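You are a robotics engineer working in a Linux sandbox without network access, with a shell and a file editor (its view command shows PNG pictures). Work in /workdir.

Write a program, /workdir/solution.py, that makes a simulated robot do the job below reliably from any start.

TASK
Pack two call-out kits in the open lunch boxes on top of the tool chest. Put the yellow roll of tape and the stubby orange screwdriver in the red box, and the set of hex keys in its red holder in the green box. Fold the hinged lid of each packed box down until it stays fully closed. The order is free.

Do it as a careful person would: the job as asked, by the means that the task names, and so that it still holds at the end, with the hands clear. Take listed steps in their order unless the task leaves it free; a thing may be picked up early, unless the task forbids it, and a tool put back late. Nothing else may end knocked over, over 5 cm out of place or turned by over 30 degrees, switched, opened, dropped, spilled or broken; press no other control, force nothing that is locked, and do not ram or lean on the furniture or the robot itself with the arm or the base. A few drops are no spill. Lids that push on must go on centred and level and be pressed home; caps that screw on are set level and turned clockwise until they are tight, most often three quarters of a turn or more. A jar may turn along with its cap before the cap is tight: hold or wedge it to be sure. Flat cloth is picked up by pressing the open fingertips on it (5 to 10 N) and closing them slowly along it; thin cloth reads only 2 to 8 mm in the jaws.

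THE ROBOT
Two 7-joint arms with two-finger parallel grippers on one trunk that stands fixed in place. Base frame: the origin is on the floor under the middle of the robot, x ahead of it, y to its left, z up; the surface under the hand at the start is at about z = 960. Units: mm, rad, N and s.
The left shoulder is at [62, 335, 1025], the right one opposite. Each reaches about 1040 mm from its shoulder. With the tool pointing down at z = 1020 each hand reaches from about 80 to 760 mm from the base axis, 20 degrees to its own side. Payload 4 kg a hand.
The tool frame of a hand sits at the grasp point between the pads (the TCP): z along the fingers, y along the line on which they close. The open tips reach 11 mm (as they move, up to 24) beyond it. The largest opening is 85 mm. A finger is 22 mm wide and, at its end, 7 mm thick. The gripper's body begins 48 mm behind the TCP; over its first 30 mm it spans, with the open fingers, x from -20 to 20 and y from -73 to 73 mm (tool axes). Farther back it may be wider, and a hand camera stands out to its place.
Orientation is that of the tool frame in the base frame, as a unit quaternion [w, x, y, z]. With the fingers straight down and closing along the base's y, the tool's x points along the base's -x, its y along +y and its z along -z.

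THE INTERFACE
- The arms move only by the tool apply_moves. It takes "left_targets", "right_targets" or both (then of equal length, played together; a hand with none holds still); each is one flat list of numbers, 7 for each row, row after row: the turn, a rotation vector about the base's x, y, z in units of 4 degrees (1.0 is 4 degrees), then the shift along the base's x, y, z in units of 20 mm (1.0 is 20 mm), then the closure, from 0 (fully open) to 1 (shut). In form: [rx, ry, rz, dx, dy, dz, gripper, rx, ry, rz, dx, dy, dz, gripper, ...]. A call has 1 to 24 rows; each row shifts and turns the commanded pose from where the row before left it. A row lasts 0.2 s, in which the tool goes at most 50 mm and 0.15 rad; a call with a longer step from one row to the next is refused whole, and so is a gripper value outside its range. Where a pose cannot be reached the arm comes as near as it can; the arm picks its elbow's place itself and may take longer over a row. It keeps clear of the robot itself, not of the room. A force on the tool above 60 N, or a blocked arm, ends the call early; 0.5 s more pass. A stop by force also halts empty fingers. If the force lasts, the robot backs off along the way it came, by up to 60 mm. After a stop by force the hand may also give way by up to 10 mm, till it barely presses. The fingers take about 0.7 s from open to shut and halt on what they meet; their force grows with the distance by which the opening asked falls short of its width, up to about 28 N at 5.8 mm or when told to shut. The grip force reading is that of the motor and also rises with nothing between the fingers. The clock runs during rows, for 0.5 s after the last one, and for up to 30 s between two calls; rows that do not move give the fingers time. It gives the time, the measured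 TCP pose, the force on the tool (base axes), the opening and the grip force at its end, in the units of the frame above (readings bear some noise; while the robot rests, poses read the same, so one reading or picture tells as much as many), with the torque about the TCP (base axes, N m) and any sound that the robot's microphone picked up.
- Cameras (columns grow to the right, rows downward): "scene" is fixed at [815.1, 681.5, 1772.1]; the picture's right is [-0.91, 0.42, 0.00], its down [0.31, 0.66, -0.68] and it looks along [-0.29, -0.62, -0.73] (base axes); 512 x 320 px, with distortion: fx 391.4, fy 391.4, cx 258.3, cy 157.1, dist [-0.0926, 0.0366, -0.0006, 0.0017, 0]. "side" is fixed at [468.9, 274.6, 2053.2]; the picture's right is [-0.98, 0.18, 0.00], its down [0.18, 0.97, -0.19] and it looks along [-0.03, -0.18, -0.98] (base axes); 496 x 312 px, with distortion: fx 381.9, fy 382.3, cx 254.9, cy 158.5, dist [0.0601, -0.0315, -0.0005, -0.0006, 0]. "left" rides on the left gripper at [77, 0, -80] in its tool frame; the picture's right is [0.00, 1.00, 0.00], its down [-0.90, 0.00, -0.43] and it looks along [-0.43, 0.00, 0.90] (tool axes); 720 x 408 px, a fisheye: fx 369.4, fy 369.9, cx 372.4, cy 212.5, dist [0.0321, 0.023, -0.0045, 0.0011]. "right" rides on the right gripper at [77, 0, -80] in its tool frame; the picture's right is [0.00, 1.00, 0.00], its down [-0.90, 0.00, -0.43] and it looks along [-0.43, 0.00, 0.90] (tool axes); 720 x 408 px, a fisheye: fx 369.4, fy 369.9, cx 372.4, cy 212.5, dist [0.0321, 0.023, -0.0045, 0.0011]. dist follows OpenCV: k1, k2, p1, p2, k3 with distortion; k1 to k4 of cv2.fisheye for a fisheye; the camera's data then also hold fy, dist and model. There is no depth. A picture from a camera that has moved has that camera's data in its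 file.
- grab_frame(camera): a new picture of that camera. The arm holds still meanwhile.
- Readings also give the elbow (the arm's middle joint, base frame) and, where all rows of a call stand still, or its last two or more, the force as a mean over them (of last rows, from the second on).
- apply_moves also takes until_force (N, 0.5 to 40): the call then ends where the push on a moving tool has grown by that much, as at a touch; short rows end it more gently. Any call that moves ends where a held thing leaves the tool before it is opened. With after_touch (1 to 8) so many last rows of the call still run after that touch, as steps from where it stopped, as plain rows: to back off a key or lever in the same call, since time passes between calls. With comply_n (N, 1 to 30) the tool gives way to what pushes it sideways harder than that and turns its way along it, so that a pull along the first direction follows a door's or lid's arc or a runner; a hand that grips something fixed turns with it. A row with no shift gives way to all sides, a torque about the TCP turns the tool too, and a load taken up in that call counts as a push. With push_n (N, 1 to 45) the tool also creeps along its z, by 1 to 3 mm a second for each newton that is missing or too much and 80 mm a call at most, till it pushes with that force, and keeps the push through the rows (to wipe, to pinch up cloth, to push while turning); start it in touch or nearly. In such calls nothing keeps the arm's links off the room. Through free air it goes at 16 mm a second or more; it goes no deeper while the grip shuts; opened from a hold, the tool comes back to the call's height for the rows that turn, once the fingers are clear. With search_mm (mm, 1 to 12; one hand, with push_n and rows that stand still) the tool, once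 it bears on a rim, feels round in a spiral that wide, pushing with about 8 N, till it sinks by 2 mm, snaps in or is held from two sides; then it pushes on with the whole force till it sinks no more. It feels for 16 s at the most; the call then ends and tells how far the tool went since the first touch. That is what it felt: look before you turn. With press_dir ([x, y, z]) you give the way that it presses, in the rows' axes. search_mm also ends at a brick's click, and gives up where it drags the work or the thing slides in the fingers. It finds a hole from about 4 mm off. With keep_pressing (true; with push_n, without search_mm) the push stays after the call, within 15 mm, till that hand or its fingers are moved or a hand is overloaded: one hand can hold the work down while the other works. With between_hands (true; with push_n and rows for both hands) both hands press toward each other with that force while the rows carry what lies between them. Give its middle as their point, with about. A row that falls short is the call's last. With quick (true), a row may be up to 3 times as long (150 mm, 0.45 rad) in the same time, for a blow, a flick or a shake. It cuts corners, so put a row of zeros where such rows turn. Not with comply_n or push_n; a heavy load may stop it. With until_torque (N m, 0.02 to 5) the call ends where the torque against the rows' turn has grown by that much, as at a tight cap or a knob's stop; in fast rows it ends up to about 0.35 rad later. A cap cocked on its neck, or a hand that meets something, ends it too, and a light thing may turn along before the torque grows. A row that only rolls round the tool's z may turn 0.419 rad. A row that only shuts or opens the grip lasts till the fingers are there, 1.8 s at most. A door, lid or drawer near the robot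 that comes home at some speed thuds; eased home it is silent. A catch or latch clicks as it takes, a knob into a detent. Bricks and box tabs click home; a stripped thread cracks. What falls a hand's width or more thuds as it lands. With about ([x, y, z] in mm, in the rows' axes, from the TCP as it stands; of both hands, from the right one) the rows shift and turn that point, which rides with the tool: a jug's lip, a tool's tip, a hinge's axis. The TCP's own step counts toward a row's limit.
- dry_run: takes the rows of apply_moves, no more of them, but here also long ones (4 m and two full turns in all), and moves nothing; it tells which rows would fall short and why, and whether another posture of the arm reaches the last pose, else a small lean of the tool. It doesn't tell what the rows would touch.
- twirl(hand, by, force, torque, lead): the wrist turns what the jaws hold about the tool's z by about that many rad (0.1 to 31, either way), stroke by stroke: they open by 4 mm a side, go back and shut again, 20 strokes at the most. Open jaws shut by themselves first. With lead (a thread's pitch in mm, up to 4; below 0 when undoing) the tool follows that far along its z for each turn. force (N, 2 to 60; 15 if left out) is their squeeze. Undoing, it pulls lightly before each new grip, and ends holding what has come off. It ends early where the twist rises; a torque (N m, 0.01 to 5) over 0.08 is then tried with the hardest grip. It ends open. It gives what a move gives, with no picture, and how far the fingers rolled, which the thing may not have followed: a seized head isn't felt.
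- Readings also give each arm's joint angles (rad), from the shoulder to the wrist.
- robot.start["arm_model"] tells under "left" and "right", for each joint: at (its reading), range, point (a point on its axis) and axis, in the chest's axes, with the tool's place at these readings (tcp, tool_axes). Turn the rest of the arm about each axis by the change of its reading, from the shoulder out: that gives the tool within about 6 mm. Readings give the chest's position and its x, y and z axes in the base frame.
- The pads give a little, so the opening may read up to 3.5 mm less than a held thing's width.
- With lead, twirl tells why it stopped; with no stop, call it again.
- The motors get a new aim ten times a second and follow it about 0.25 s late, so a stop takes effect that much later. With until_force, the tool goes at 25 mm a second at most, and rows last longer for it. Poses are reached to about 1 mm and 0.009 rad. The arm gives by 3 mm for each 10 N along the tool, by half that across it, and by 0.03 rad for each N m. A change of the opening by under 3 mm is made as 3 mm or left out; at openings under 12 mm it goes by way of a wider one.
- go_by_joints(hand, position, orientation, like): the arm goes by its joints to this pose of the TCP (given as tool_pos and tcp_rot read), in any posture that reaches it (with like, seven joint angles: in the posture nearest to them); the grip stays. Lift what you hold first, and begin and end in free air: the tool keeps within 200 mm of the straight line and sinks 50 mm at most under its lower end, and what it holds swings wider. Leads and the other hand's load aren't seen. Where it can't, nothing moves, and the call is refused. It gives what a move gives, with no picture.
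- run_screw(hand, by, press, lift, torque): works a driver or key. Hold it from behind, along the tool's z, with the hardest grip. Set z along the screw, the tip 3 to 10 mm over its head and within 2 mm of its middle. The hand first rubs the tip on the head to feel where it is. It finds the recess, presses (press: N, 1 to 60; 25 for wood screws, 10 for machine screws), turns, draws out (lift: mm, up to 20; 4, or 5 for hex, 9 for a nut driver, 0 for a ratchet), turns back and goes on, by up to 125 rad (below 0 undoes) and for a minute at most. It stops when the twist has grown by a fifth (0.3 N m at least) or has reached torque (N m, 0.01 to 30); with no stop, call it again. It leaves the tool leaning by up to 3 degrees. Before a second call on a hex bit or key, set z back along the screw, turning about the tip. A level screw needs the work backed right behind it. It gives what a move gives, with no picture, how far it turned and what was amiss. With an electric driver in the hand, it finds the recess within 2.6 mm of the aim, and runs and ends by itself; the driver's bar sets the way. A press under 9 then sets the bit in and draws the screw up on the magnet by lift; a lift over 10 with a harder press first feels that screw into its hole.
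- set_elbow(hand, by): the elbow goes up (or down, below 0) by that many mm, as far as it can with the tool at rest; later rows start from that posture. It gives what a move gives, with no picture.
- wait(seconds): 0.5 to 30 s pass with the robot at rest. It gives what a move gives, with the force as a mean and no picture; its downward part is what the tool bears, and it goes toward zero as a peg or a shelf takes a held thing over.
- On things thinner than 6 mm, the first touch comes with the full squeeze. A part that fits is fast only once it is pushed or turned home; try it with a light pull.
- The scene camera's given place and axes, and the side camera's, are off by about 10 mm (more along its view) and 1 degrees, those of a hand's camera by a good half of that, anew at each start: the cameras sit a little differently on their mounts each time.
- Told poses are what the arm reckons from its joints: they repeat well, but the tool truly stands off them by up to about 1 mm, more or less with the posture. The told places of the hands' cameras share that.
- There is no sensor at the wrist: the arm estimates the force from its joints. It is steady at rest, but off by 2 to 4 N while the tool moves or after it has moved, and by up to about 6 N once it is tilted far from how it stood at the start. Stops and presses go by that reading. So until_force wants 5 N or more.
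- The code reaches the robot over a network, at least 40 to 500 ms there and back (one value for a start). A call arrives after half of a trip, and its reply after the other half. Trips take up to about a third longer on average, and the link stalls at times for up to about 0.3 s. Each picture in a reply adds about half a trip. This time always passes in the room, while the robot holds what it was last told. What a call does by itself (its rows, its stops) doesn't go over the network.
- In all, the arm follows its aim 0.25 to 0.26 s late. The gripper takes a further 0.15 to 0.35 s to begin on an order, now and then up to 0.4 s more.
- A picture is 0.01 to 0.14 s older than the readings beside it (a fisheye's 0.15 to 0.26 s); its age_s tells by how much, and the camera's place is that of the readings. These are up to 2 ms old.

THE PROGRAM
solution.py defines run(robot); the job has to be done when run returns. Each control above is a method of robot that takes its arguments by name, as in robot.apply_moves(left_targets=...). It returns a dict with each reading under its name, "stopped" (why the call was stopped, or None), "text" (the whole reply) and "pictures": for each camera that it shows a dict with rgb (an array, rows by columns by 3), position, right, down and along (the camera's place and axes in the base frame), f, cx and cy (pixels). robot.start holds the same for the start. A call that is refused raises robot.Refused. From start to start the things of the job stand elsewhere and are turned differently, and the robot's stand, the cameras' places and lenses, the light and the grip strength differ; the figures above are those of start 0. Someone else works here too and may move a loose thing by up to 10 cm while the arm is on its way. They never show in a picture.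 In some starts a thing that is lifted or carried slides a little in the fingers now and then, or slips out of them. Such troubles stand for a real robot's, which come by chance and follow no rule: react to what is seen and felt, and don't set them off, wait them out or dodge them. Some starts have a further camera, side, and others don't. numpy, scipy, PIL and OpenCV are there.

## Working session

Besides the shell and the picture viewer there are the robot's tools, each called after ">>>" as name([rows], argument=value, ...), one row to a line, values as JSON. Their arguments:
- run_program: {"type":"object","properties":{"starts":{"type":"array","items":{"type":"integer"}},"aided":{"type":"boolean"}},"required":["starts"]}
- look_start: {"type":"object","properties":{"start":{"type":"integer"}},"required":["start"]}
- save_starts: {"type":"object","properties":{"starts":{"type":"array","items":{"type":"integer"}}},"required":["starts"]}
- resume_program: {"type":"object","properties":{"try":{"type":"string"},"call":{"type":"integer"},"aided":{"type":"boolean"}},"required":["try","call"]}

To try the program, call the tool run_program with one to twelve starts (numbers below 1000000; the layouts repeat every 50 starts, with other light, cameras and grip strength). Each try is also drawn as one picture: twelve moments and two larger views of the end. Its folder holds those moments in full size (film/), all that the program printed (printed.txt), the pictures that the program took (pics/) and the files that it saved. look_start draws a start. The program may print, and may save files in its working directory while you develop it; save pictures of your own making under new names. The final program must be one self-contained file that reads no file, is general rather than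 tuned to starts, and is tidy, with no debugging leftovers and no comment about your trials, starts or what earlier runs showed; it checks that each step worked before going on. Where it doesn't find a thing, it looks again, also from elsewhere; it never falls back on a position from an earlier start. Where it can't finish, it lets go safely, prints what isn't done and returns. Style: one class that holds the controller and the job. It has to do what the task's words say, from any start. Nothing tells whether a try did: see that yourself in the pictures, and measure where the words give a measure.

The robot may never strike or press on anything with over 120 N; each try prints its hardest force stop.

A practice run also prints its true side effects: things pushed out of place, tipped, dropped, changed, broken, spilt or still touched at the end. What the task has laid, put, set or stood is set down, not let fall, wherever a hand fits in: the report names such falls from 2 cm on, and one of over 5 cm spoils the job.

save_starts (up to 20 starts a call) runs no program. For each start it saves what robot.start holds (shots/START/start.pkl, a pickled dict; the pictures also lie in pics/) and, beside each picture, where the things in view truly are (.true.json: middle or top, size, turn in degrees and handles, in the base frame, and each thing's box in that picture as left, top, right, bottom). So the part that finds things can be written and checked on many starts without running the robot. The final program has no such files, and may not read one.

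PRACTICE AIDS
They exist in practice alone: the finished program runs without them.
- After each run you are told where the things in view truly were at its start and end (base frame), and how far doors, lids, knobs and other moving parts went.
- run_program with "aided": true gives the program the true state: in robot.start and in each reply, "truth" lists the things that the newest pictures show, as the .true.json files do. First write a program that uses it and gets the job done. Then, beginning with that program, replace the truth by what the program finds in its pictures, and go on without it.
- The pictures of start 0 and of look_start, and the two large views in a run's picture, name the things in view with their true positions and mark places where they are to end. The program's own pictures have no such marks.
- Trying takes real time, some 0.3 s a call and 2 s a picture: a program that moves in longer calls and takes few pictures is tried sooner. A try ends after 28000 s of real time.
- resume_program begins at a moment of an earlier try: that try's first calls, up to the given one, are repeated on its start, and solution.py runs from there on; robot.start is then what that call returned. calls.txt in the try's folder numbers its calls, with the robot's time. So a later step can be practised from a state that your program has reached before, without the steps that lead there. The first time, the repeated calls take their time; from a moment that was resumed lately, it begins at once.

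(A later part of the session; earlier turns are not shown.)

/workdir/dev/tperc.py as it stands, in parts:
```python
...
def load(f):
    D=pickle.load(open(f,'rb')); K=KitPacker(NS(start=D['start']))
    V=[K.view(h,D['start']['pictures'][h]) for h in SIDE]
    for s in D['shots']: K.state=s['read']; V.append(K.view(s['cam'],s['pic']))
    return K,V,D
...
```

```bash
sed -n 1140,1491p /workdir/solution.py
```

```text
                 for pose in (shift(z=far) @ end, end @ shift(z=-far))]
        count, low = 500, min(ends[:, 2].min(), MAT + (300 if self.chest.lost else 90))
        nodes = ends[0] + np.clip(self.rng.uniform(-0.25, 1.25, (count, 1)), 0, 1) * (ends[1] - ends[0])
        scatter = self.rng.normal(size=(count, 6)) * (90, 90, 0, 0.25, 0.2, 0.4)
        nodes += scatter * self.rng.uniform(0, 1.5, (count, 1))
        nodes[:, 2] = low + (1320 - low) * self.rng.uniform(size=count) ** 2
        nodes = np.vstack([exits, nodes])
        nodes = np.vstack([ends, nodes[judge(nodes)[0] < 20][:100]])
        tolls, rooms = judge(nodes)
        lengths = np.linalg.norm((nodes[:, None] - nodes) * (1, 1, 1, 270, 270, 270), axis=-1)
        first, second = np.triu_indices(len(nodes), 1)
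        middles = judge((nodes[first] + nodes[second]) / 2)[0]
        tolls[:2] = 1
        costs = np.zeros_like(lengths)
        costs[first, second] = lengths[first, second] * (tolls[first] + 2 * middles + tolls[second]) / 4 + 25
        costs, known, legs = costs + costs.T, set(), [(0, 0)]
        while not known.issuperset(legs):       # a leg's true cost is found once it seems to be needed
            for i, j in set(legs) - known:
                costs[i, j] = costs[j, i] = lengths[i, j] * judge(leg(i, j))[0].mean() + 25
                known |= {(i, j), (j, i)}
            previous, path = dijkstra(costs, indices=0, return_predecessors=True)[1], [1]
            while path[0] != 0:
                path.insert(0, previous[path[0]])
            legs = list(zip(path, path[1:]))
        rows, least = [], np.inf
        for i, j in legs:
            coords = leg(i, j)
            room = judge(coords)[1]
            run = np.linspace(0, lengths[i, j], len(coords))
            pace = np.minimum(np.clip(room, 14, 28 if item else 40), 10 + 0.7 * np.minimum(run, run[::-1]))
            clock = np.r_[0, np.cumsum(np.diff(run) / pace[1:])]
            ticks = np.linspace(0, clock[-1], int(clock[-1]) + 2)[1:]
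            rows.append(np.stack([np.interp(ticks, clock, column) for column in coords.T], 1))
            least = min(least, room.min())
        require(least > min(2, *rooms[:2] - 1), f"no free way for the {hand} hand")
        return self.to_poses(hand, np.vstack(rows))

    # ------------------------------------------------------------------ moving

    def command(self, control, **arguments):
        """Runs a control and keeps its readings; gives why it was stopped, if it was."""
        self.state = control(**arguments)
        self.clicks += "heard: click" in self.state["text"]
        if self.held:
            self.held.item.pose = self.tool(self.held.hand) @ np.linalg.inv(self.held.grip)
        return self.state["stopped"]

    def follow(self, hand, waypoints, step=42, **guard):
        """Takes a hand straight from pose to pose, so many mm a row; tells whether it got there."""
        legs = zip([self.tool(hand), *waypoints], waypoints)
        poses = np.vstack([line(start, goal, step) for start, goal in legs])
        for first in range(0, len(poses), 24):
            chain = np.vstack([[self.tool(hand)], poses[first:first + 24]])
            spins = Rotation.from_matrix(chain[1:, :3, :3] @ chain[:-1, :3, :3].swapaxes(1, 2)).as_rotvec()
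            rows = np.c_[spins / (4 * DEG), np.diff(chain[:, :3, 3], axis=0) / 20,
                         np.full(len(spins), 1 - self.jaws[hand] / WIDE)]
            stopped = self.command(self.robot.apply_moves, **{hand + "_targets": rows.ravel().tolist()}, **guard)
            if stopped or offset(self.tool(hand), chain[-1]) > 8 or self.held_is_gone():
                self.check_load()
                return False
        return True

    def travel(self, hand, goal, opening=None):
        """Takes a hand to a pose round all obstacles, once the other one is out of the way.

        Its jaws are first set to the opening, if one is given, at a place where they have room.
        """
        if opening not in (None, self.jaws[hand]):
            if self.hand_room(hand, self.tool(hand)[None], opening, self.obstacles(hand, None))[0] < 5:
                self.travel(hand, self.station(hand, PARK))
            self.set_jaws(hand, opening)
        for arm, pose in ((OTHER[hand], self.station(OTHER[hand], PARK)), (hand, goal)):
            if offset(self.tool(arm), pose) > 4:
                require(self.follow(arm, self.route(arm, self.tool(arm), pose, self.gap(arm))),
                        f"the {arm} hand did not get where it was sent")

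    def creep(self, hand, waypoints, setback, step=4, force=8):
        """Takes a hand slowly along a way on which it should not meet anything."""
        if not self.follow(hand, waypoints, step, until_force=force):
            self.failed.append(waypoints[-1])
            raise RuntimeError(setback)

    def set_jaws(self, hand, opening):
        self.jaws[hand] = opening
        self.follow(hand, np.tile(self.tool(hand), (6, 1, 1)))

    def unfold(self, hand):
        """Parks a hand that is up in free air by its joints, with the elbow up."""
        pose = self.station(hand, PARK)
        x, y, z, w = Rotation.from_matrix(pose[:3, :3]).as_quat().tolist()
        self.command(self.robot.go_by_joints, hand=hand, position=pose[:3, 3].tolist(),
                     orientation=[w, x, y, z], like=self.posture(hand, pose[None])[0][0].tolist())

    # ------------------------------------------------------------------ looking

    def snap(self, *hands):
        """New views from the hands' cameras, taken at rest."""
        self.command(self.robot.wait, seconds=0.5)
        return [self.view(hand, self.robot.grab_frame(camera=hand)["pictures"][hand]) for hand in hands]

    def exposed(self):
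        """The small things that are neither in a hand nor under a lid."""
        return [item for item in self.items if not (self.held and self.held.item is item)
                and (item.box.shape.angle > LID_FALLS or self.unpacked(item.box))] + [self.socket]

    def survey(self):
        """Looks at the whole top with each hand, from more places if that was not enough before."""
        self.surveys += 1
        views = self.first_views
        for hand in sorted(SIDE, key=lambda hand: -offset(self.tool(hand), self.station(hand, PARK))):
            for spot in LOOKOUTS + MORE_LOOKOUTS * (self.surveys > 1):
                self.travel(hand, self.station(hand, spot), WIDE)
                views = views + self.snap(hand)
        if any(thing.pose is None for thing in [self.chest] + self.boxes):
            self.find_chest(views)
            require(not self.chest.lost, "the tool chest was not found")
            for box in self.boxes:
                self.find_box(box, views, calibrate=True)
                if abs(box.shape.angle - LID_OPEN) < 8 * DEG:
                    box.shape = self.box_shape(box.colour, LID_OPEN)
            require(not any(box.lost for box in self.boxes), "a lunch box was not found")
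            self.fit_boxes(self.boxes, views, (10, 6, 4, 3), 1.0, calibrate=True)
            self.find_chest(views)
        self.first_views = []
        self.update(views, self.things)

    def observe(self, *watched):
        """Looks with both hands from where they are."""
        self.update(self.snap(*SIDE), watched)

    def update(self, views, watched):
        """Checks where all things are and measures the watched ones; what lies in a box moves with it."""
        for box in self.boxes:
            before = box.pose
            contents = [thing for thing in self.items if not thing.lost and self.inside(thing, box)
                        and not (self.held and self.held.item is thing)]
            self.track_box(box, views)
            for thing in contents:
                thing.pose = box.pose @ np.linalg.inv(before) @ thing.pose
        for thing in self.exposed():
            self.track_small(thing, views, any(thing is other for other in watched))

    # ------------------------------------------------------------------ the job

    def held_is_gone(self):
        return self.held is not None and self.gap(self.held.hand) < 15

    def check_load(self):
        """Gives the fingers time to close, and notices when a held item is no longer between them."""
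        if self.held:
            self.command(self.robot.wait, seconds=0.6)
            if self.held_is_gone():
                item, self.held = self.held.item, None
                item.pose, item.lost, item.dropped = None, True, True
                raise RuntimeError(f"the {item.name} slipped out of the fingers")

    def confirm(self, item, planned, tolerance, *watched):
        """Looks whether an item still lies as it did when the plan was made."""
        shape = item.shape
        self.observe(*watched)
        require(not item.lost and item.shape is shape and offset(item.pose, planned) < tolerance,
                f"the {item.name} is not where it was")

    def way_is_free(self, hand, pose, way, gap, item):
        """Whether a hand stays clear of all but the item along a straight way out from a pose."""
        poses = shift(*np.outer(way, np.linspace(0, 1, 8))) @ pose
        return self.hand_room(hand, poses, gap, self.obstacles(hand, item)).min() > 0

    def withdraw(self):
        """Backs a hand that is down among the things out by the way planned for that."""
        while self.exit:
            hand, pose = self.exit[0]
            self.follow(hand, [pose], 10)
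            self.exit.pop(0)

    def pick(self, plan):
        """Takes an item, looking at it again on the way down, and lifts it."""
        grasp = plan.grasp
        hand, item, planned, shape = grasp.hand, grasp.item, grasp.item.pose, grasp.item.shape
        self.travel(hand, shift(*grasp.way) @ planned @ grasp.reach, grasp.opening)
        self.exit = [(hand, self.tool(hand))]
        for share in (0.45, 0):
            self.confirm(item, planned, 10, item)
            goal = item.pose @ grasp.reach
            require(self.way_is_free(hand, goal, grasp.way, grasp.opening, item)
                    and not self.pinches(goal, shape.width, grasp.opening, self.obstacles(hand, item)),
                    f"something is in the way round the {item.name}")
            self.creep(hand, [shift(*share * grasp.way) @ goal],
                       f"the fingers met something near the {item.name}")
        self.confirm(item, planned, 10)
        self.set_jaws(hand, 0)
        gripped = any(abs(self.gap(hand) - way.width) < 7 for way in item.shapes)
        if not gripped:
            self.failed.append(self.tool(hand))
            self.set_jaws(hand, grasp.opening)
        require(gripped, f"the fingers did not close on the {item.name}")
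        self.held = SimpleNamespace(hand=hand, item=item, grip=grasp.grip, half=plan.half, tries=0)
        item.shape = shape.flat
        self.exit = [(hand, shift(*grasp.way) @ self.tool(hand))]
        self.withdraw()

    def put(self):
        """Sets the held item down by touch, in its box or else on the mat, and looks at it there."""
        hand, item, grip, half = self.held.hand, self.held.item, self.held.grip, self.held.half
        box, planned = item.box, item.box.pose
        place = self.best_place(hand, item, grip, self.spots(hand, item, half))
        if box.lost and self.held.tries or place.cost >= BARRED or self.held.tries > 2:
            half, place = None, self.best_place(hand, item, grip, self.spots(hand, item, None))
        require(place.cost < BARRED, f"there is no room to set the {item.name} down")
        self.held.tries += 1
        self.travel(hand, shift(*place.way) @ place.pose @ grip)
        self.observe()
        goal = place.pose @ grip
        if half is not None:
            require(not box.lost and offset(box.pose, planned) < 8, f"the {box.name} is not where it was")
            goal = box.pose @ np.linalg.inv(planned) @ goal
        require(self.way_is_free(hand, goal, place.way, self.gap(hand), item),
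                f"something is where the {item.name} was to go")
        self.exit = [(hand, shift(*place.way) @ goal)]
        if self.follow(hand, [shift(*10 * place.way / place.way[2]) @ goal], 4, until_force=8):
            self.follow(hand, [shift(z=-6) @ goal], 1.5, until_force=7)
        height = self.tool(hand)[2, 3] - goal[2, 3]
        if height > 7 + 7 * self.held.tries:      # it may have slid down in the fingers
            self.failed.append(goal)
            raise RuntimeError(f"the {item.name} met something on its way down")
        self.held, item.pose, item.dropped = None, goal @ np.linalg.inv(grip), False
        self.set_jaws(hand, item.shape.width + 10)
        self.withdraw()
        self.observe(item)

    def push(self, plan):
        """Slides an item out into the open with the shut fingers."""
        hand, item, planned = plan.hand, plan.item, plan.item.pose
        self.travel(hand, plan.hover, 0)
        self.exit = [(hand, plan.hover)]
        self.confirm(item, planned, 5)
        self.creep(hand, [plan.start], f"the fingers met something beside the {item.name}")
        self.exit.insert(0, (hand, plan.start))
        self.creep(hand, [plan.end], f"the {item.name} did not slide", force=12)
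        item.pose = shift(*plan.way) @ planned
        self.exit = [(hand, pose) for pose in plan.exit]
        self.withdraw()
        self.observe(item)

    def reach_lid(self, plan):
        """Brings the shut fingers near a lid; gives how its box has shifted since the plan was made."""
        box, planned = plan.box, plan.box.pose
        self.travel(plan.hand, plan.hover, 0)
        angle, unpacked = box.shape.angle, len(self.unpacked(box))
        self.observe()
        require(not box.lost and offset(box.pose, planned) < 8 and abs(box.shape.angle - angle) < 5 * DEG
                and len(self.unpacked(box)) == unpacked, f"the {box.name} is not as it was")
        self.exit = [(plan.hand, plan.hover)]
        return box.pose @ np.linalg.inv(planned)

    def fold(self, plan):
        """Pushes a lid along its arc; if its catch is not heard, looks where the lid has ended up."""
        hand, box = plan.hand, plan.box
        correction, clicks = self.reach_lid(plan), self.clicks
        self.creep(hand, [correction @ plan.clear], f"the fingers met something behind the {box.name}", 5, 10)
        self.creep(hand, correction @ plan.arc, f"the lid of the {box.name} did not give way", 42, 15)
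        self.exit = [(hand, correction @ pose) for pose in plan.exit]
        self.withdraw()
        box.clicked = self.clicks > clicks
        box.shape, box.lost = self.box_shape(box.colour, 0), not box.clicked
        self.observe()

    def press(self, plan):
        """Presses a lid home; it is shut if its catch has clicked or it stays at a shut lid's height."""
        hand, box = plan.hand, plan.box
        goal, clicks = self.reach_lid(plan) @ plan.pose, self.clicks
        if self.follow(hand, [shift(z=15) @ goal], 5, until_force=10):
            self.follow(hand, [shift(z=-14) @ goal], 1.5, until_force=10 if box.clicked else 25)
        height = self.tool(hand)[2, 3] - goal[2, 3]
        self.withdraw()
        box.clicked = box.clicked or self.clicks > clicks
        box.shut = bool(-10 < height < (4 if box.clicked else -3))
        require(box.shut, f"the lid of the {box.name} did not go home")

    def unpacked(self, *boxes):
        """The items for these boxes that are not in them, or that fell in rather than being set down."""
        return [item for item in self.items for box in boxes if item.box is box
                and (item.lost or item.dropped or box.pose is None or not self.inside(item, box))]

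    def step(self):
        """Does the next part of the job that the state of things calls for; tells if there was one."""
        if self.held:
            self.put()
            return True
        missing = {thing.name for thing in self.things if thing.lost}
        if missing - self.missing:
            self.surveys = 0
        self.missing = missing
        action, plan = (None, None) if missing and self.surveys < 2 else self.choose()
        if action:
            self.surveys = self.surveys if missing else 0
            action(plan)
        elif self.surveys < 2:
            self.survey()
        elif any(item.dropped for item in self.items):
            for item in self.items:     # what fell into its box and cannot be taken up again stays there
                item.dropped = False
        else:
            return False
        return True

    def attempt(self, action, *arguments):
        """Runs an action; gives its result, or None after a setback, which it prints."""
        try:
            return action(*arguments)
        except (RuntimeError, self.robot.Refused) as setback:
            print(f"Setback: {setback}.")
            return None

    def let_go(self):
        """Lowers what is still held until it rests on something, and releases it there."""
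        if self.held:
            hand, item = self.held.hand, self.held.item
            self.exit = [(hand, self.tool(hand))]
            self.follow(hand, [shift(z=MAT - 6 - item.pose[2, 3]) @ self.tool(hand)], 3, until_force=7)
            self.held, item.lost = None, True
            self.set_jaws(hand, item.shape.width + 10)
            self.withdraw()

    def recover(self):
        """Gets the hands out after a setback and looks how things stand."""
        self.withdraw()
        if all(box.pose is not None for box in self.boxes):
            self.observe()

    def run(self):
        """Works until both boxes are shut or nothing more can be done, then takes the hands clear."""
        self.first_views = [self.view(hand, self.state["pictures"][hand]) for hand in SIDE]
        for hand in ("right", "left", "right"):
            if offset(self.tool(hand), self.station(hand, PARK)) > 10:
                self.attempt(self.unfold, hand)
        for _ in range(MOST_STEPS):
            went_on = self.attempt(self.step)
            if went_on is None:
                self.attempt(self.recover)
            elif not went_on or all(box.shut for box in self.boxes):
                break
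        self.attempt(self.let_go)
        for hand in SIDE:
            self.attempt(self.travel, hand, self.station(hand, PARK))
        undone = [f"the {item.name} is not in the {item.box.name}" for item in self.unpacked(*self.boxes)]
        undone += [f"the {box.name} is not shut" for box in self.boxes if not box.shut]
        print("Not done: " + "; ".join(undone) + "." if undone else "Both kits are packed and shut.")


def run(robot):
    KitPacker(robot).run()
```

>>> run_program(starts=[476,480], aided=true)

```text
start 476: the program ran to its end; ended at 286 s after 146 calls; force stops 0; side effects: none; picture: runs/027_start476/film.png
truly, at the start (base frame, mm): insulating tape middle [540.0, 337.0, 969.0], turned -85.0 degrees; lunch box middle [715.0, 269.0, 981.0], turned -32.0 degrees; stubby screwdriver middle [692.0, 90.0, 976.0], turned 75.0 degrees; lunch box lid middle [775.0, 364.0, 1070.0], turned to 105.0 degrees (shut 0.0, open 105.0); hex key set middle [448.0, -111.0, 974.0], turned 96.0 degrees; lunch box middle [710.0, -93.0, 981.0], turned 3.0 degrees; second lunch box lid middle [704.0, 19.0, 1070.0], turned to 105.0 degrees (shut 0.0, open 105.0); top tool chest drawer middle [511.0, 50.0, 872.0], slid to 0.0 (shut 0.0, open 375.0)
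truly, at the end (base frame, mm): insulating tape middle [760.0, 253.0, 973.0], turned 18.0 degrees; lunch box middle [716.0, 269.0, 981.0], turned -32.0 degrees; stubby screwdriver middle [679.0, 290.0, 980.0], turned -167.0 degrees; lunch box lid middle [714.0, 266.0, 1027.0], turned to -0.0 degrees (shut 0.0, open 105.0); hex key set middle [710.0, -92.0, 978.0], turned 3.0 degrees; lunch box middle [710.0, -93.0, 981.0], turned 3.0 degrees; second lunch box lid middle [710.0, -95.0, 1027.0], turned to -0.0 degrees (shut 0.0, open 105.0)
truly, parts that move: lunch box lid turns from 0 (shut) to 105 (open) degrees: 105 at the start, -0 to 105 on the way, -0 at the end; second lunch box lid turns from 0 (shut) to 105 (open) degrees: 105 at the start, -0 to 105 on the way, -0 at the end; top tool chest drawer slides from 0 (shut) to 375 (open) mm: 0 at the start, 0 to 0 on the way, 0 at the end; top left relay cabinet drawer slides from 0 (shut) to 125 (open) mm: 0 at the start, 0 to 0 on the way, 0 at the end; second left relay cabinet drawer slides from 0 (shut) to 125 (open) mm: 0 at the start, 0 to 0 on the way, 0 at the end; top second relay cabinet drawer slides from 0 (shut) to 125 (open) mm: 0 at the start, 0 to 0 on the way, 0 at the end; shredder lid turns from 0 (shut) to 92 (open) degrees: -0 at the start, -0 to -0 on the way, -0 at the end
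Both kits are packed and shut.

start 480: the program ran to its end; ended at 257 s after 143 calls; force stops 0; side effects: none; picture: runs/027_start480/film.png
truly, at the start (base frame, mm): insulating tape middle [381.0, 305.0, 969.0], turned 75.0 degrees; lunch box middle [671.0, 234.0, 981.0], turned -40.0 degrees; stubby screwdriver middle [388.0, 131.0, 976.0], turned -54.0 degrees; lunch box lid middle [743.0, 319.0, 1070.0], turned to 105.0 degrees (shut 0.0, open 105.0); hex key set middle [384.0, -131.0, 974.0], turned 126.0 degrees; lunch box middle [649.0, -192.0, 981.0], turned -3.0 degrees; second lunch box lid middle [655.0, -80.0, 1070.0], turned to 105.0 degrees (shut 0.0, open 105.0); top tool chest drawer middle [461.0, 50.0, 872.0], slid to 0.0 (shut 0.0, open 375.0); wheel socket middle [680.0, -42.0, 980.0], turned -90.0 degrees
truly, at the end (base frame, mm): insulating tape middle [642.0, 270.0, 973.0], turned -10.0 degrees; lunch box middle [671.0, 234.0, 981.0], turned -40.0 degrees; stubby screwdriver middle [709.0, 214.0, 980.0], turned 4.0 degrees; lunch box lid middle [669.0, 232.0, 1027.0], turned to -0.0 degrees (shut 0.0, open 105.0); hex key set middle [649.0, -192.0, 978.0], turned -3.0 degrees; lunch box middle [649.0, -192.0, 981.0], turned -3.0 degrees; second lunch box lid middle [649.0, -195.0, 1027.0], turned to -0.0 degrees (shut 0.0, open 105.0)
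truly, parts that move: lunch box lid turns from 0 (shut) to 105 (open) degrees: 105 at the start, -0 to 105 on the way, -0 at the end; second lunch box lid turns from 0 (shut) to 105 (open) degrees: 105 at the start, -0 to 105 on the way, -0 at the end; top tool chest drawer slides from 0 (shut) to 375 (open) mm: 0 at the start, 0 to 0 on the way, 0 at the end; shredder lid turns from 0 (shut) to 92 (open) degrees: -0 at the start, -0 to -0 on the way, -0 at the end; top left relay cabinet drawer slides from 0 (shut) to 125 (open) mm: 0 at the start, 0 to 0 on the way, 0 at the end; second left relay cabinet drawer slides from 0 (shut) to 125 (open) mm: 0 at the start, 0 to 0 on the way, 0 at the end; top second relay cabinet drawer slides from 0 (shut) to 125 (open) mm: 0 at the start, 0 to 0 on the way, 0 at the end; second second relay cabinet drawer slides from 0 (shut) to 125 (open) mm: 0 at the start, 0 to 0 on the way, 0 at the end
Both kits are packed and shut.
```

>>> run_program(starts=[35,36,37,38,39], aided=false)

```text
start 35: the program ran to its end; ended at 450 s after 251 calls; force stops 0; side effects: none; picture: runs/028_start35/film.png
truly, at the start (base frame, mm): insulating tape middle [441.0, 240.0, 969.0], turned 169.0 degrees; lunch box middle [691.0, 246.0, 981.0], turned 175.0 degrees; stubby screwdriver middle [520.0, -76.0, 976.0], turned -143.0 degrees; lunch box lid middle [682.0, 135.0, 1070.0], turned to 105.0 degrees (shut 0.0, open 105.0); hex key set middle [554.0, -196.0, 974.0], turned 166.0 degrees; lunch box middle [722.0, -47.0, 981.0], turned 13.0 degrees; second lunch box lid middle [698.0, 62.0, 1070.0], turned to 105.0 degrees (shut 0.0, open 105.0); top tool chest drawer middle [511.0, 0.0, 872.0],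 slid to 0.0 (shut 0.0, open 375.0)
truly, at the end (base frame, mm): insulating tape middle [733.0, 234.0, 973.0], turned 87.0 degrees; lunch box middle [691.0, 246.0, 981.0], turned 175.0 degrees; stubby screwdriver middle [645.0, 241.0, 980.0], turned -140.0 degrees; lunch box lid middle [691.0, 249.0, 1027.0], turned to -0.0 degrees (shut 0.0, open 105.0); hex key set middle [710.0, -49.0, 978.0], turned -168.0 degrees; lunch box middle [722.0, -47.0, 981.0], turned 13.0 degrees; second lunch box lid middle [723.0, -50.0, 1027.0], turned to -0.0 degrees (shut 0.0, open 105.0)
truly, parts that move: lunch box lid turns from 0 (shut) to 105 (open) degrees: 105 at the start, -0 to 105 on the way, -0 at the end; second lunch box lid turns from 0 (shut) to 105 (open) degrees: 105 at the start, -0 to 105 on the way, -0 at the end; top tool chest drawer slides from 0 (shut) to 375 (open) mm: 0 at the start, 0 to 0 on the way, 0 at the end; second tool chest drawer slides from 0 (shut) to 375 (open) mm: 0 at the start, 0 to 0 on the way, 0 at the end; top left relay cabinet drawer slides from 0 (shut) to 125 (open) mm: 0 at the start, 0 to 0 on the way, 0 at the end; second left relay cabinet drawer slides from 0 (shut) to 125 (open) mm: 0 at the start, 0 to 0 on the way, 0 at the end; top second relay cabinet drawer slides from 0 (shut) to 125 (open) mm: 0 at the start, 0 to 0 on the way, 0 at the end; shredder lid turns from 0 (shut) to 92 (open) degrees: -0 at the start, -0 to -0 on the way, -0 at the end
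Setback: the fingers did not close on the tape.
Setback: the tape is not where it was.
Both kits are packed and shut.

start 36: the program ran to its end; ended at 523 s after 236 calls; force stops 0; side effects: none; picture: runs/028_start36/film.png
truly, at the start (base frame, mm): insulating tape middle [511.0, 125.0, 969.0], turned 108.0 degrees; lunch box middle [692.0, 148.0, 981.0], turned 127.0 degrees; stubby screwdriver middle [498.0, -82.0, 976.0], turned 19.0 degrees; lunch box lid middle [603.0, 80.0, 1070.0], turned to 105.0 degrees (shut 0.0, open 105.0); hex key set middle [518.0, -226.0, 974.0], turned 93.0 degrees; lunch box middle [765.0, -217.0, 981.0], turned -25.0 degrees; second lunch box lid middle [811.0, -115.0, 1070.0], turned to 105.0 degrees (shut 0.0, open 105.0); top tool chest drawer middle [561.0, -50.0, 872.0], slid to 0.0 (shut 0.0, open 375.0)
truly, at the end (base frame, mm): insulating tape middle [711.0, 107.0, 973.0], turned -7.0 degrees; lunch box middle [692.0, 148.0, 981.0], turned 127.0 degrees; stubby screwdriver middle [666.0, 175.0, 973.0], turned 174.0 degrees; lunch box lid middle [694.0, 150.0, 1027.0], turned to -0.0 degrees (shut 0.0, open 105.0); hex key set middle [755.0, -214.0, 978.0], turned -25.0 degrees; lunch box middle [765.0, -217.0, 981.0], turned -25.0 degrees; second lunch box lid middle [764.0, -220.0, 1027.0], turned to -0.0 degrees (shut 0.0, open 105.0)
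truly, parts that move: lunch box lid turns from 0 (shut) to 105 (open) degrees: 105 at the start, -0 to 105 on the way, -0 at the end; second lunch box lid turns from 0 (shut) to 105 (open) degrees: 105 at the start, -0 to 105 on the way, -0 at the end; top tool chest drawer slides from 0 (shut) to 375 (open) mm: 0 at the start, 0 to 0 on the way, 0 at the end; second tool chest drawer slides from 0 (shut) to 375 (open) mm: 0 at the start, 0 to 0 on the way, 0 at the end; third tool chest drawer slides from 0 (shut) to 375 (open) mm: 0 at the start, 0 to 0 on the way, 0 at the end; top left relay cabinet drawer slides from 0 (shut) to 125 (open) mm: 0 at the start, 0 to 0 on the way, 0 at the end; fourth tool chest drawer slides from 0 (shut) to 375 (open) mm: 0 at the start, 0 to 0 on the way, 0 at the end; second left relay cabinet drawer slides from 0 (shut) to 125 (open) mm: 0 at the start, 0 to 0 on the way, 0 at the end
Setback: the hex key set slipped out of the fingers.
Setback: the screwdriver slipped out of the fingers.
Both kits are packed and shut.

start 37: the program ran to its end; ended at 266 s after 144 calls; force stops 0; side effects: none; picture: runs/028_start37/film.png
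truly, at the start (base frame, mm): insulating tape middle [454.0, 129.0, 969.0], turned 113.0 degrees; lunch box middle [695.0, 168.0, 981.0], turned 37.0 degrees; stubby screwdriver middle [532.0, 2.0, 976.0], turned 168.0 degrees; lunch box lid middle [628.0, 257.0, 1070.0], turned to 105.0 degrees (shut 0.0, open 105.0); hex key set middle [453.0, -173.0, 974.0], turned 35.0 degrees; lunch box middle [646.0, -143.0, 981.0], turned -180.0 degrees; second lunch box lid middle [647.0, -255.0, 1070.0], turned to 105.0 degrees (shut 0.0, open 105.0); top tool chest drawer middle [511.0, 0.0, 872.0], slid to 0.0 (shut 0.0, open 375.0)
truly, at the end (base frame, mm): insulating tape middle [735.0, 186.0, 973.0], turned 91.0 degrees; lunch box middle [695.0, 168.0, 981.0], turned 37.0 degrees; stubby screwdriver middle [650.0, 147.0, 980.0], turned 172.0 degrees; lunch box lid middle [697.0, 166.0, 1027.0], turned to -0.0 degrees (shut 0.0, open 105.0); hex key set middle [646.0, -142.0, 978.0], turned 0.0 degrees; lunch box middle [646.0, -143.0, 981.0], turned -180.0 degrees; second lunch box lid middle [646.0, -140.0, 1027.0], turned to -0.0 degrees (shut 0.0, open 105.0)
truly, parts that move: lunch box lid turns from 0 (shut) to 105 (open) degrees: 105 at the start, -0 to 105 on the way, -0 at the end; second lunch box lid turns from 0 (shut) to 105 (open) degrees: 105 at the start, -0 to 105 on the way, -0 at the end; top tool chest drawer slides from 0 (shut) to 375 (open) mm: 0 at the start, 0 to 0 on the way, 0 at the end; top left relay cabinet drawer slides from 0 (shut) to 125 (open) mm: 0 at the start, 0 to 0 on the way, 0 at the end; top second relay cabinet drawer slides from 0 (shut) to 125 (open) mm: 0 at the start, 0 to 0 on the way, 0 at the end; second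 left relay cabinet drawer slides from 0 (shut) to 125 (open) mm: 0 at the start, 0 to 0 on the way, 0 at the end; second second relay cabinet drawer slides from 0 (shut) to 125 (open) mm: 0 at the start, 0 to 0 on the way, 0 at the end; third left relay cabinet drawer slides from 0 (shut) to 125 (open) mm: 0 at the start, 0 to 0 on the way, 0 at the end
Both kits are packed and shut.

start 38: the program ran to its end; ended at 278 s after 144 calls; force stops 0; side effects: none; picture: runs/028_start38/film.png
truly, at the start (base frame, mm): insulating tape middle [533.0, 258.0, 969.0], turned 72.0 degrees; lunch box middle [700.0, 259.0, 981.0], turned 0.0 degrees; stubby screwdriver middle [572.0, 131.0, 976.0], turned -3.0 degrees; lunch box lid middle [700.0, 371.0, 1070.0], turned to 105.0 degrees (shut 0.0, open 105.0); hex key set middle [522.0, -199.0, 974.0], turned -90.0 degrees; lunch box middle [781.0, -177.0, 981.0], turned -81.0 degrees; second lunch box lid middle [892.0, -160.0, 1070.0], turned to 105.0 degrees (shut 0.0, open 105.0)
truly, at the end (base frame, mm): insulating tape middle [744.0, 268.0, 973.0], turned 87.0 degrees; lunch box middle [700.0, 259.0, 981.0], turned 0.0 degrees; stubby screwdriver middle [678.0, 248.0, 980.0], turned -46.0 degrees; lunch box lid middle [700.0, 256.0, 1027.0], turned to -0.0 degrees (shut 0.0, open 105.0); hex key set middle [778.0, -143.0, 978.0], turned -126.0 degrees; lunch box middle [781.0, -178.0, 981.0], turned -82.0 degrees; second lunch box lid middle [778.0, -178.0, 1027.0], turned to -0.0 degrees (shut 0.0, open 105.0)
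truly, parts that move: lunch box lid turns from 0 (shut) to 105 (open) degrees: 105 at the start, -0 to 105 on the way, -0 at the end; second lunch box lid turns from 0 (shut) to 105 (open) degrees: 105 at the start, -0 to 105 on the way, -0 at the end; top tool chest drawer slides from 0 (shut) to 375 (open) mm: 0 at the start, 0 to 0 on the way, 0 at the end; second tool chest drawer slides from 0 (shut) to 375 (open) mm: 0 at the start, 0 to 0 on the way, 0 at the end; third tool chest drawer slides from 0 (shut) to 375 (open) mm: 0 at the start, 0 to 0 on the way, 0 at the end; fourth tool chest drawer slides from 0 (shut) to 375 (open) mm: 0 at the start, 0 to 0 on the way, 0 at the end; top left relay cabinet drawer slides from 0 (shut) to 125 (open) mm: 0 at the start, 0 to 0 on the way, 0 at the end; second left relay cabinet drawer slides from 0 (shut) to 125 (open) mm: 0 at the start, 0 to 0 on the way, 0 at the end
Both kits are packed and shut.

start 39: the program ran to its end; ended at 348 s after 157 calls; force stops 0; side effects: none; picture: runs/028_start39/film.png
truly, at the start (base frame, mm): insulating tape middle [521.0, 328.0, 969.0], turned 38.0 degrees; lunch box middle [718.0, 201.0, 981.0], turned -57.0 degrees; stubby screwdriver middle [606.0, 10.0, 976.0], turned 91.0 degrees; lunch box lid middle [812.0, 262.0, 1070.0], turned to 105.0 degrees (shut 0.0, open 105.0); hex key set middle [491.0, 88.0, 974.0], turned 149.0 degrees; lunch box middle [745.0, -172.0, 981.0], turned -90.0 degrees; second lunch box lid middle [857.0, -172.0, 1070.0], turned to 105.0 degrees (shut 0.0, open 105.0); top tool chest drawer middle [511.0, 50.0, 872.0], slid to 0.0 (shut 0.0, open 375.0)
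truly, at the end (base frame, mm): insulating tape middle [752.0, 169.0, 973.0], turned -50.0 degrees; lunch box middle [718.0, 201.0, 981.0], turned -57.0 degrees; stubby screwdriver middle [686.0, 234.0, 980.0], turned 168.0 degrees; lunch box lid middle [716.0, 199.0, 1027.0], turned to -0.0 degrees (shut 0.0, open 105.0); hex key set middle [746.0, -183.0, 978.0], turned -119.0 degrees; lunch box middle [745.0, -172.0, 981.0], turned -90.0 degrees; second lunch box lid middle [742.0, -172.0, 1027.0], turned to -0.0 degrees (shut 0.0, open 105.0)
truly, parts that move: lunch box lid turns from 0 (shut) to 105 (open) degrees: 105 at the start, -0 to 105 on the way, -0 at the end; second lunch box lid turns from 0 (shut) to 105 (open) degrees: 105 at the start, -0 to 105 on the way, -0 at the end; top tool chest drawer slides from 0 (shut) to 375 (open) mm: 0 at the start, 0 to 0 on the way, 0 at the end; shredder lid turns from 0 (shut) to 92 (open) degrees: -0 at the start, -0 to -0 on the way, -0 at the end; top left relay cabinet drawer slides from 0 (shut) to 125 (open) mm: 0 at the start, 0 to 0 on the way, 0 at the end; second left relay cabinet drawer slides from 0 (shut) to 125 (open) mm: 0 at the start, 0 to 0 on the way, 0 at the end; top second relay cabinet drawer slides from 0 (shut) to 125 (open) mm: 0 at the start, 0 to 0 on the way, 0 at the end; third left relay cabinet drawer slides from 0 (shut) to 125 (open) mm: 0 at the start, 0 to 0 on the way, 0 at the end
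Setback: the hex key set is not where it was.
Both kits are packed and shut.
```

View /workdir/runs/028_start36/film.png

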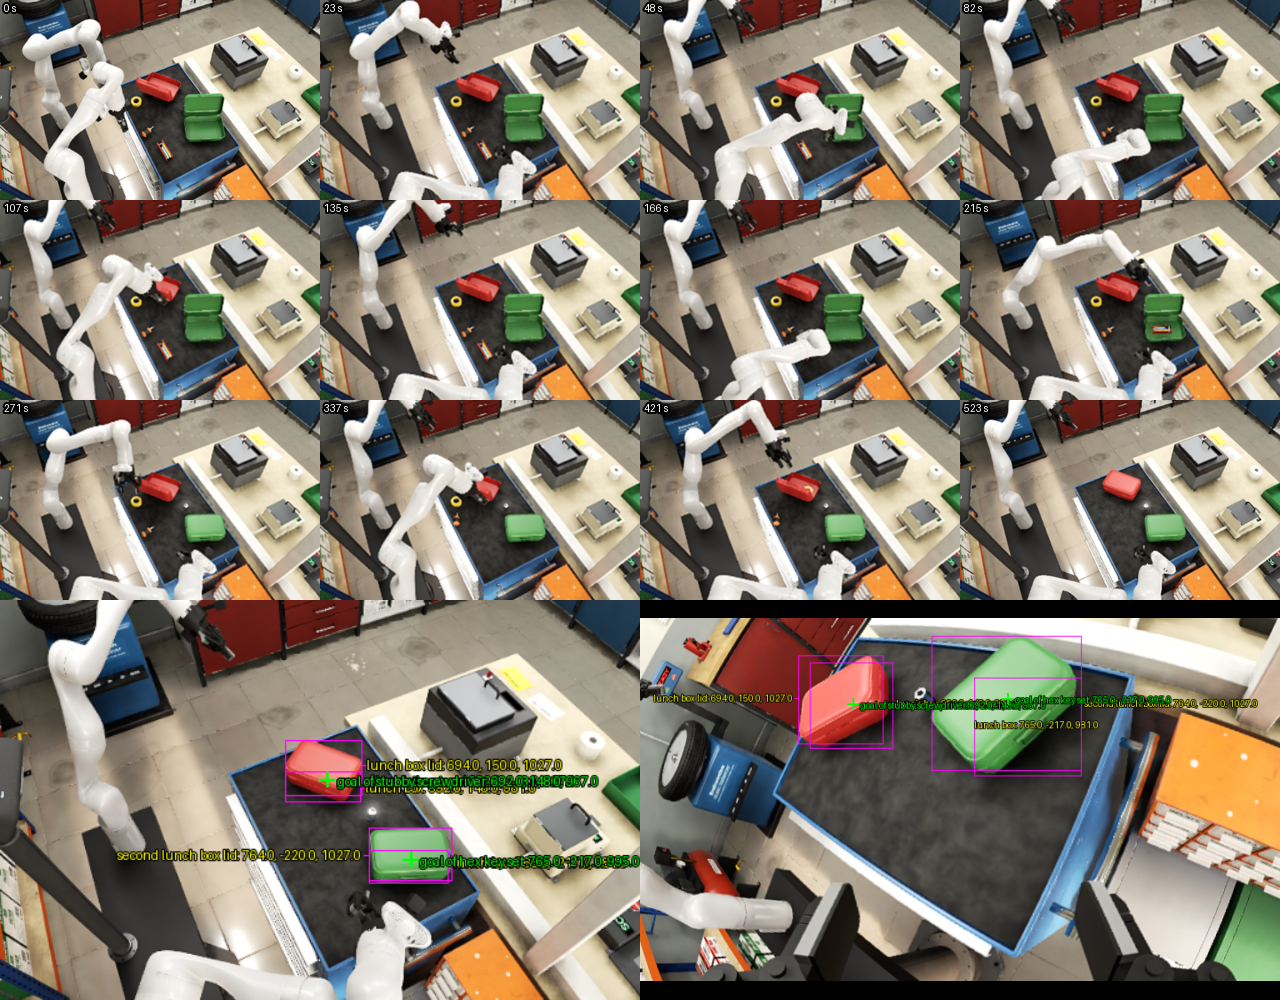

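```bash
cd /workdir/runs/028_start36; ls; ls pics | wc -l; cut -c1-170 calls.txt | sed -n 1,240p | awk 'NR>100'
```

```text
calls.txt
film
film.png
pics
printed.txt
solution.py
160
101 230.0 s apply_moves
102 231.3 s wait
103 231.6 s grab_frame
104 232.2 s grab_frame
105 235.2 s apply_moves
106 240.5 s apply_moves
107 243.8 s apply_moves
108 245.2 s wait
109 245.5 s grab_frame
110 246.0 s grab_frame
111 250.2 s apply_moves
112 254.3 s apply_moves
113 257.0 s apply_moves
114 262.1 s apply_moves
115 265.4 s apply_moves
116 271.1 s apply_moves
117 273.9 s apply_moves
118 275.3 s wait
119 275.6 s grab_frame
120 276.2 s grab_frame
121 279.3 s apply_moves
122 280.6 s wait
123 280.9 s grab_frame
124 281.6 s grab_frame
125 284.3 s apply_moves
126 285.6 s wait
127 286.0 s grab_frame
128 286.7 s grab_frame
129 289.4 s apply_moves
130 291.8 s apply_moves
131 295.5 s apply_moves
132 296.9 s wait
133 298.2 s wait
134 298.6 s grab_frame
135 299.2 s grab_frame
136 302.5 s apply_moves
137 305.8 s apply_moves
138 307.1 s wait
139 307.5 s grab_frame
140 312.4 s apply_moves
141 313.8 s wait
142 314.1 s grab_frame
143 317.8 s apply_moves
144 319.2 s wait
145 319.5 s grab_frame
146 322.8 s apply_moves
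147 326.3 s apply_moves
148 330.0 s apply_moves
149 331.3 s wait
150 331.6 s grab_frame
151 336.6 s apply_moves
152 337.9 s wait
153 338.2 s grab_frame
154 341.9 s apply_moves
155 343.3 s wait
156 343.6 s grab_frame
157 351.6 s apply_moves
158 357.4 s apply_moves
159 360.4 s apply_moves
160 361.8 s wait
161 362.1 s grab_frame
162 362.7 s grab_frame
163 365.8 s apply_moves
164 367.2 s wait
165 367.5 s grab_frame
166 368.2 s grab_frame
167 370.9 s apply_moves
168 372.3 s wait
169 372.6 s grab_frame
170 373.4 s grab_frame
171 376.4 s apply_moves
172 378.6 s apply_moves
173 384.4 s apply_moves
174 390.1 s apply_moves
175 394.9 s apply_moves
176 396.2 s wait
177 396.5 s grab_frame
178 397.1 s grab_frame
179 401.5 s apply_moves
180 404.1 s apply_moves
181 405.5 s wait
182 408.0 s apply_moves
183 410.2 s apply_moves
184 411.6 s wait
185 411.9 s grab_frame
186 412.5 s grab_frame
187 415.4 s apply_moves
188 421.1 s apply_moves
189 426.8 s apply_moves
190 429.6 s apply_moves
191 431.0 s wait
192 431.3 s grab_frame
193 431.9 s grab_frame
194 435.1 s apply_moves
195 436.4 s wait
196 436.7 s grab_frame
197 437.3 s grab_frame
198 440.0 s apply_moves
199 441.3 s wait
200 441.7 s grab_frame
201 442.3 s grab_frame
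202 445.2 s apply_moves
203 447.5 s apply_moves
204 453.3 s apply_moves
205 457.1 s apply_moves
206 458.5 s wait
207 458.8 s grab_frame
208 459.4 s grab_frame
209 463.7 s apply_moves
210 466.6 s apply_moves
211 468.1 s wait
212 470.3 s apply_moves
213 473.3 s apply_moves
214 474.6 s wait
215 474.9 s grab_frame
216 475.5 s grab_frame
217 479.8 s apply_moves
218 484.5 s apply_moves
219 485.8 s wait
220 486.2 s grab_frame
221 486.7 s grab_frame
222 490.6 s apply_moves
223 496.7 s apply_moves
224 498.4 s apply_moves
225 500.8 s apply_moves
226 502.2 s wait
227 502.5 s grab_frame
228 503.1 s grab_frame
229 505.8 s apply_moves
230 507.2 s wait
231 507.5 s grab_frame
232 508.1 s grab_frame
233 512.0 s apply_moves
234 516.0 s apply_moves
235 518.7 s apply_moves
236 522.3 s apply_moves
```

```bash
cd /workdir/runs/028_start36; ls pics | grep png | tail -16; python3 -c "
import cv2,glob,numpy as np
f=sorted(glob.glob('pics/*.png'))
sel=[x for x in f if any(k in x for k in ('207','208','215','216','220','221'))]
print(sel)
"
```

```text
231_left.png
232_right.png
235_left.png
236_right.png
239_left.png
240_right.png
247_left.png
248_right.png
256_left.png
257_right.png
261_left.png
262_right.png
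269_left.png
270_right.png
273_left.png
274_right.png
['pics/215_left.png', 'pics/216_right.png']
```

```bash
cd /workdir/runs/028_start36; python3 -c "
import cv2,glob,numpy as np
n=['247_left','248_right','256_left','257_right','261_left','262_right']
im=[cv2.imread('pics/%s.png'%x) for x in n]
cv2.imwrite('/tmp/a.png',np.vstack([np.hstack(im[i:i+2]) for i in (0,2,4)]))
"
```

```text
(no output)
```

View /tmp/a.png

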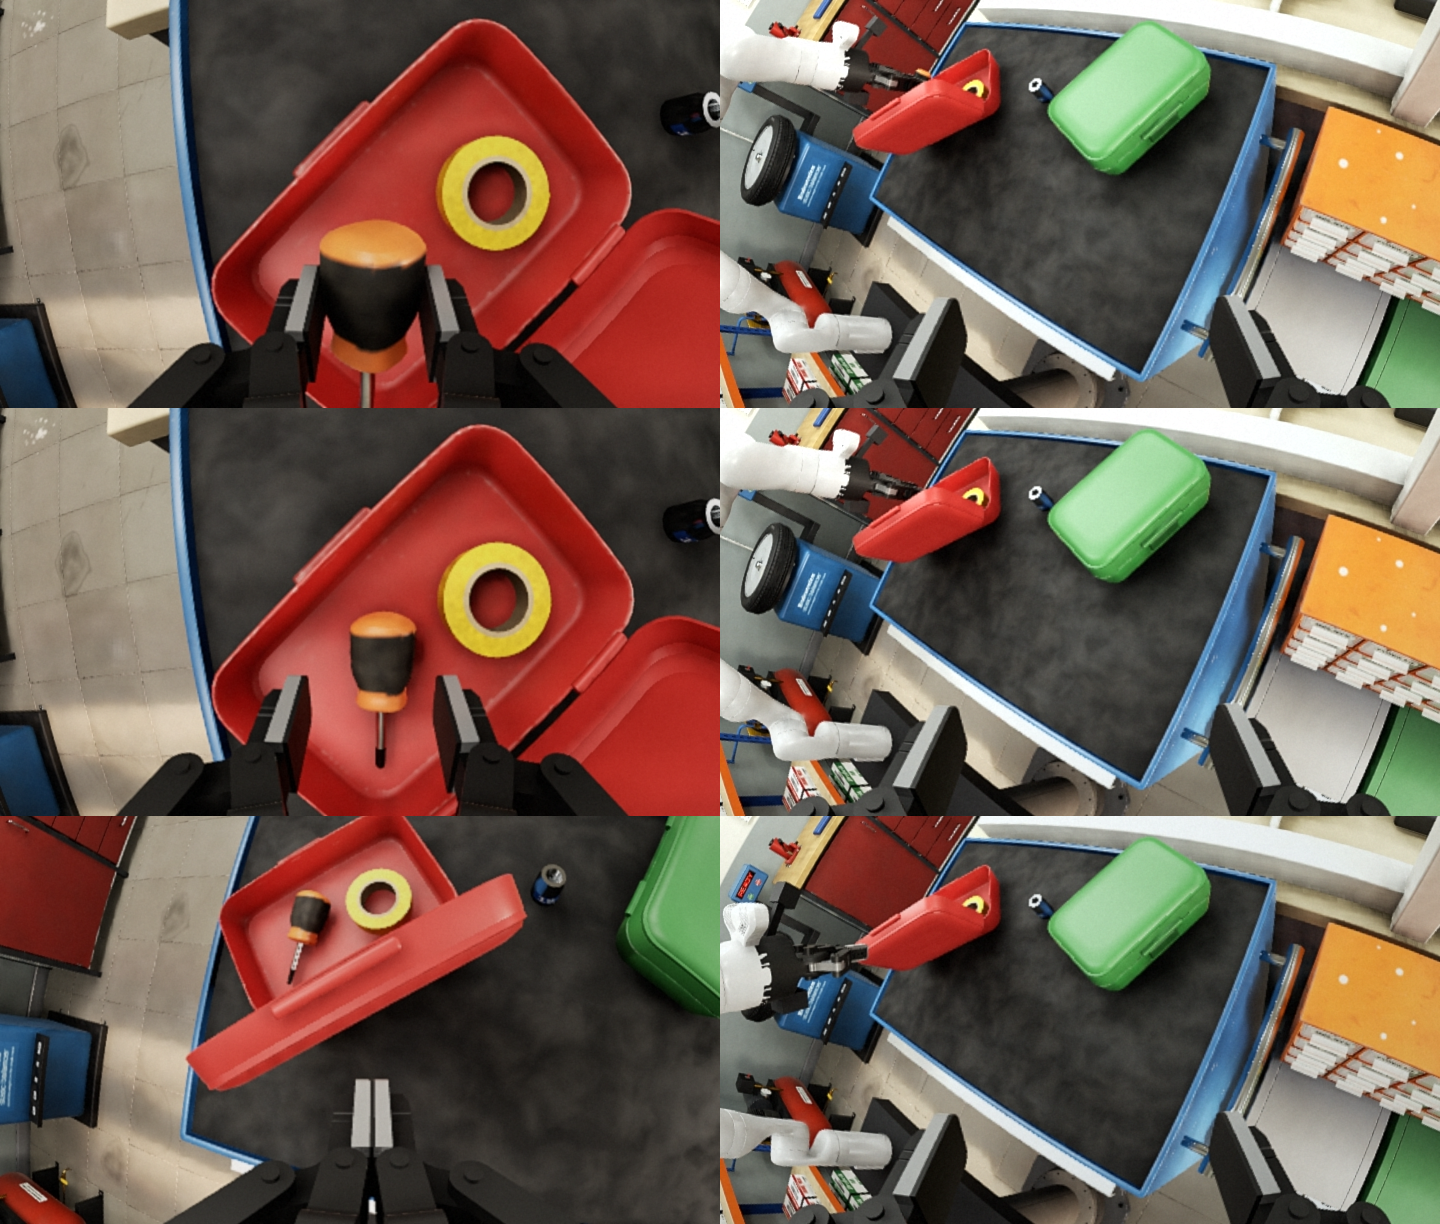

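```bash
cd /workdir/runs/028_start35; cat printed.txt; python3 - <<'E'
import json,glob
for f in sorted(glob.glob('pics/*left.json')):
    d=json.load(open(f)); print(f, [round(v) for v in d.get('position',d.get('pos',[0]))])
E
head -c 600 calls.txt
```

```text
Setback: the fingers did not close on the tape.
Setback: the tape is not where it was.
Both kits are packed and shut.
pics/000_left.json [245, 193, 1335]
pics/007_left.json [555, 9, 1366]
pics/011_left.json [566, 125, 1447]
pics/015_left.json [627, 370, 1391]
pics/058_left.json [554, 8, 1365]
pics/062_left.json [566, 125, 1447]
pics/066_left.json [628, 371, 1391]
pics/069_left.json [640, 259, 1312]
pics/074_left.json [482, 157, 1377]
pics/078_left.json [604, 154, 1317]
pics/084_left.json [554, 454, 1413]
pics/089_left.json [554, 454, 1413]
pics/093_left.json [554, 454, 1413]
pics/100_left.json [555, 454, 1412]
pics/110_left.json [554, 454, 1413]
pics/117_left.json [523, -20, 1236]
pics/125_left.json [592, -96, 1274]
pics/131_left.json [555, 8, 1366]
pics/134_left.json [565, 126, 1447]
pics/137_left.json [627, 372, 1390]
pics/155_left.json [554, 454, 1412]
pics/175_left.json [556, 8, 1365]
pics/178_left.json [565, 127, 1448]
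pics/182_left.json [627, 370, 1391]
pics/186_left.json [586, -26, 1150]
pics/191_left.json [587, -24, 1112]
pics/195_left.json [586, -25, 1080]
pics/203_left.json [707, 295, 1154]
pics/210_left.json [707, 295, 1147]
pics/216_left.json [473, 260, 1155]
pics/220_left.json [474, 261, 1117]
pics/224_left.json [475, 262, 1086]
pics/231_left.json [472, 260, 1156]
pics/235_left.json [480, 240, 1156]
pics/239_left.json [480, 240, 1156]
pics/243_left.json [508, 184, 1156]
pics/248_left.json [506, 184, 1117]
pics/252_left.json [507, 183, 1086]
pics/259_left.json [760, 202, 1159]
pics/267_left.json [758, 202, 1152]
pics/272_left.json [628, -22, 1243]
pics/280_left.json [668, 91, 1273]
pics/284_left.json [738, 289, 1245]
1 5.8 s go_by_joints
2 12.1 s go_by_joints
3 15.5 s apply_moves
4 16.6 s wait
5 16.7 s grab_frame
6 21.2 s apply_moves
7 22.3 s wait
8 22.4 s grab_frame
9 25.7 s apply_moves
10 26.8 s wait
11 26.9 s grab_frame
12 30.2 s apply_moves
13 33.5 s apply_moves
14 34.6 s wait
15 34.7 s grab_frame
16 38.8 s apply_moves
17 39.9 s wait
18 40.0 s grab_frame
19 43.4 s apply_moves
20 44.5 s wait
21 44.6 s grab_frame
22 57.8 s apply_moves
23 59.4 s apply_moves
24 60.5 s wait
25 60.6 s grab_frame
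26 65.2 s apply_moves
27 66.3 s wait
28 66.4 s grab_frame
29 69.7 s apply_moves
30 70.8 s wait
31 70.9 s grab_fram
```

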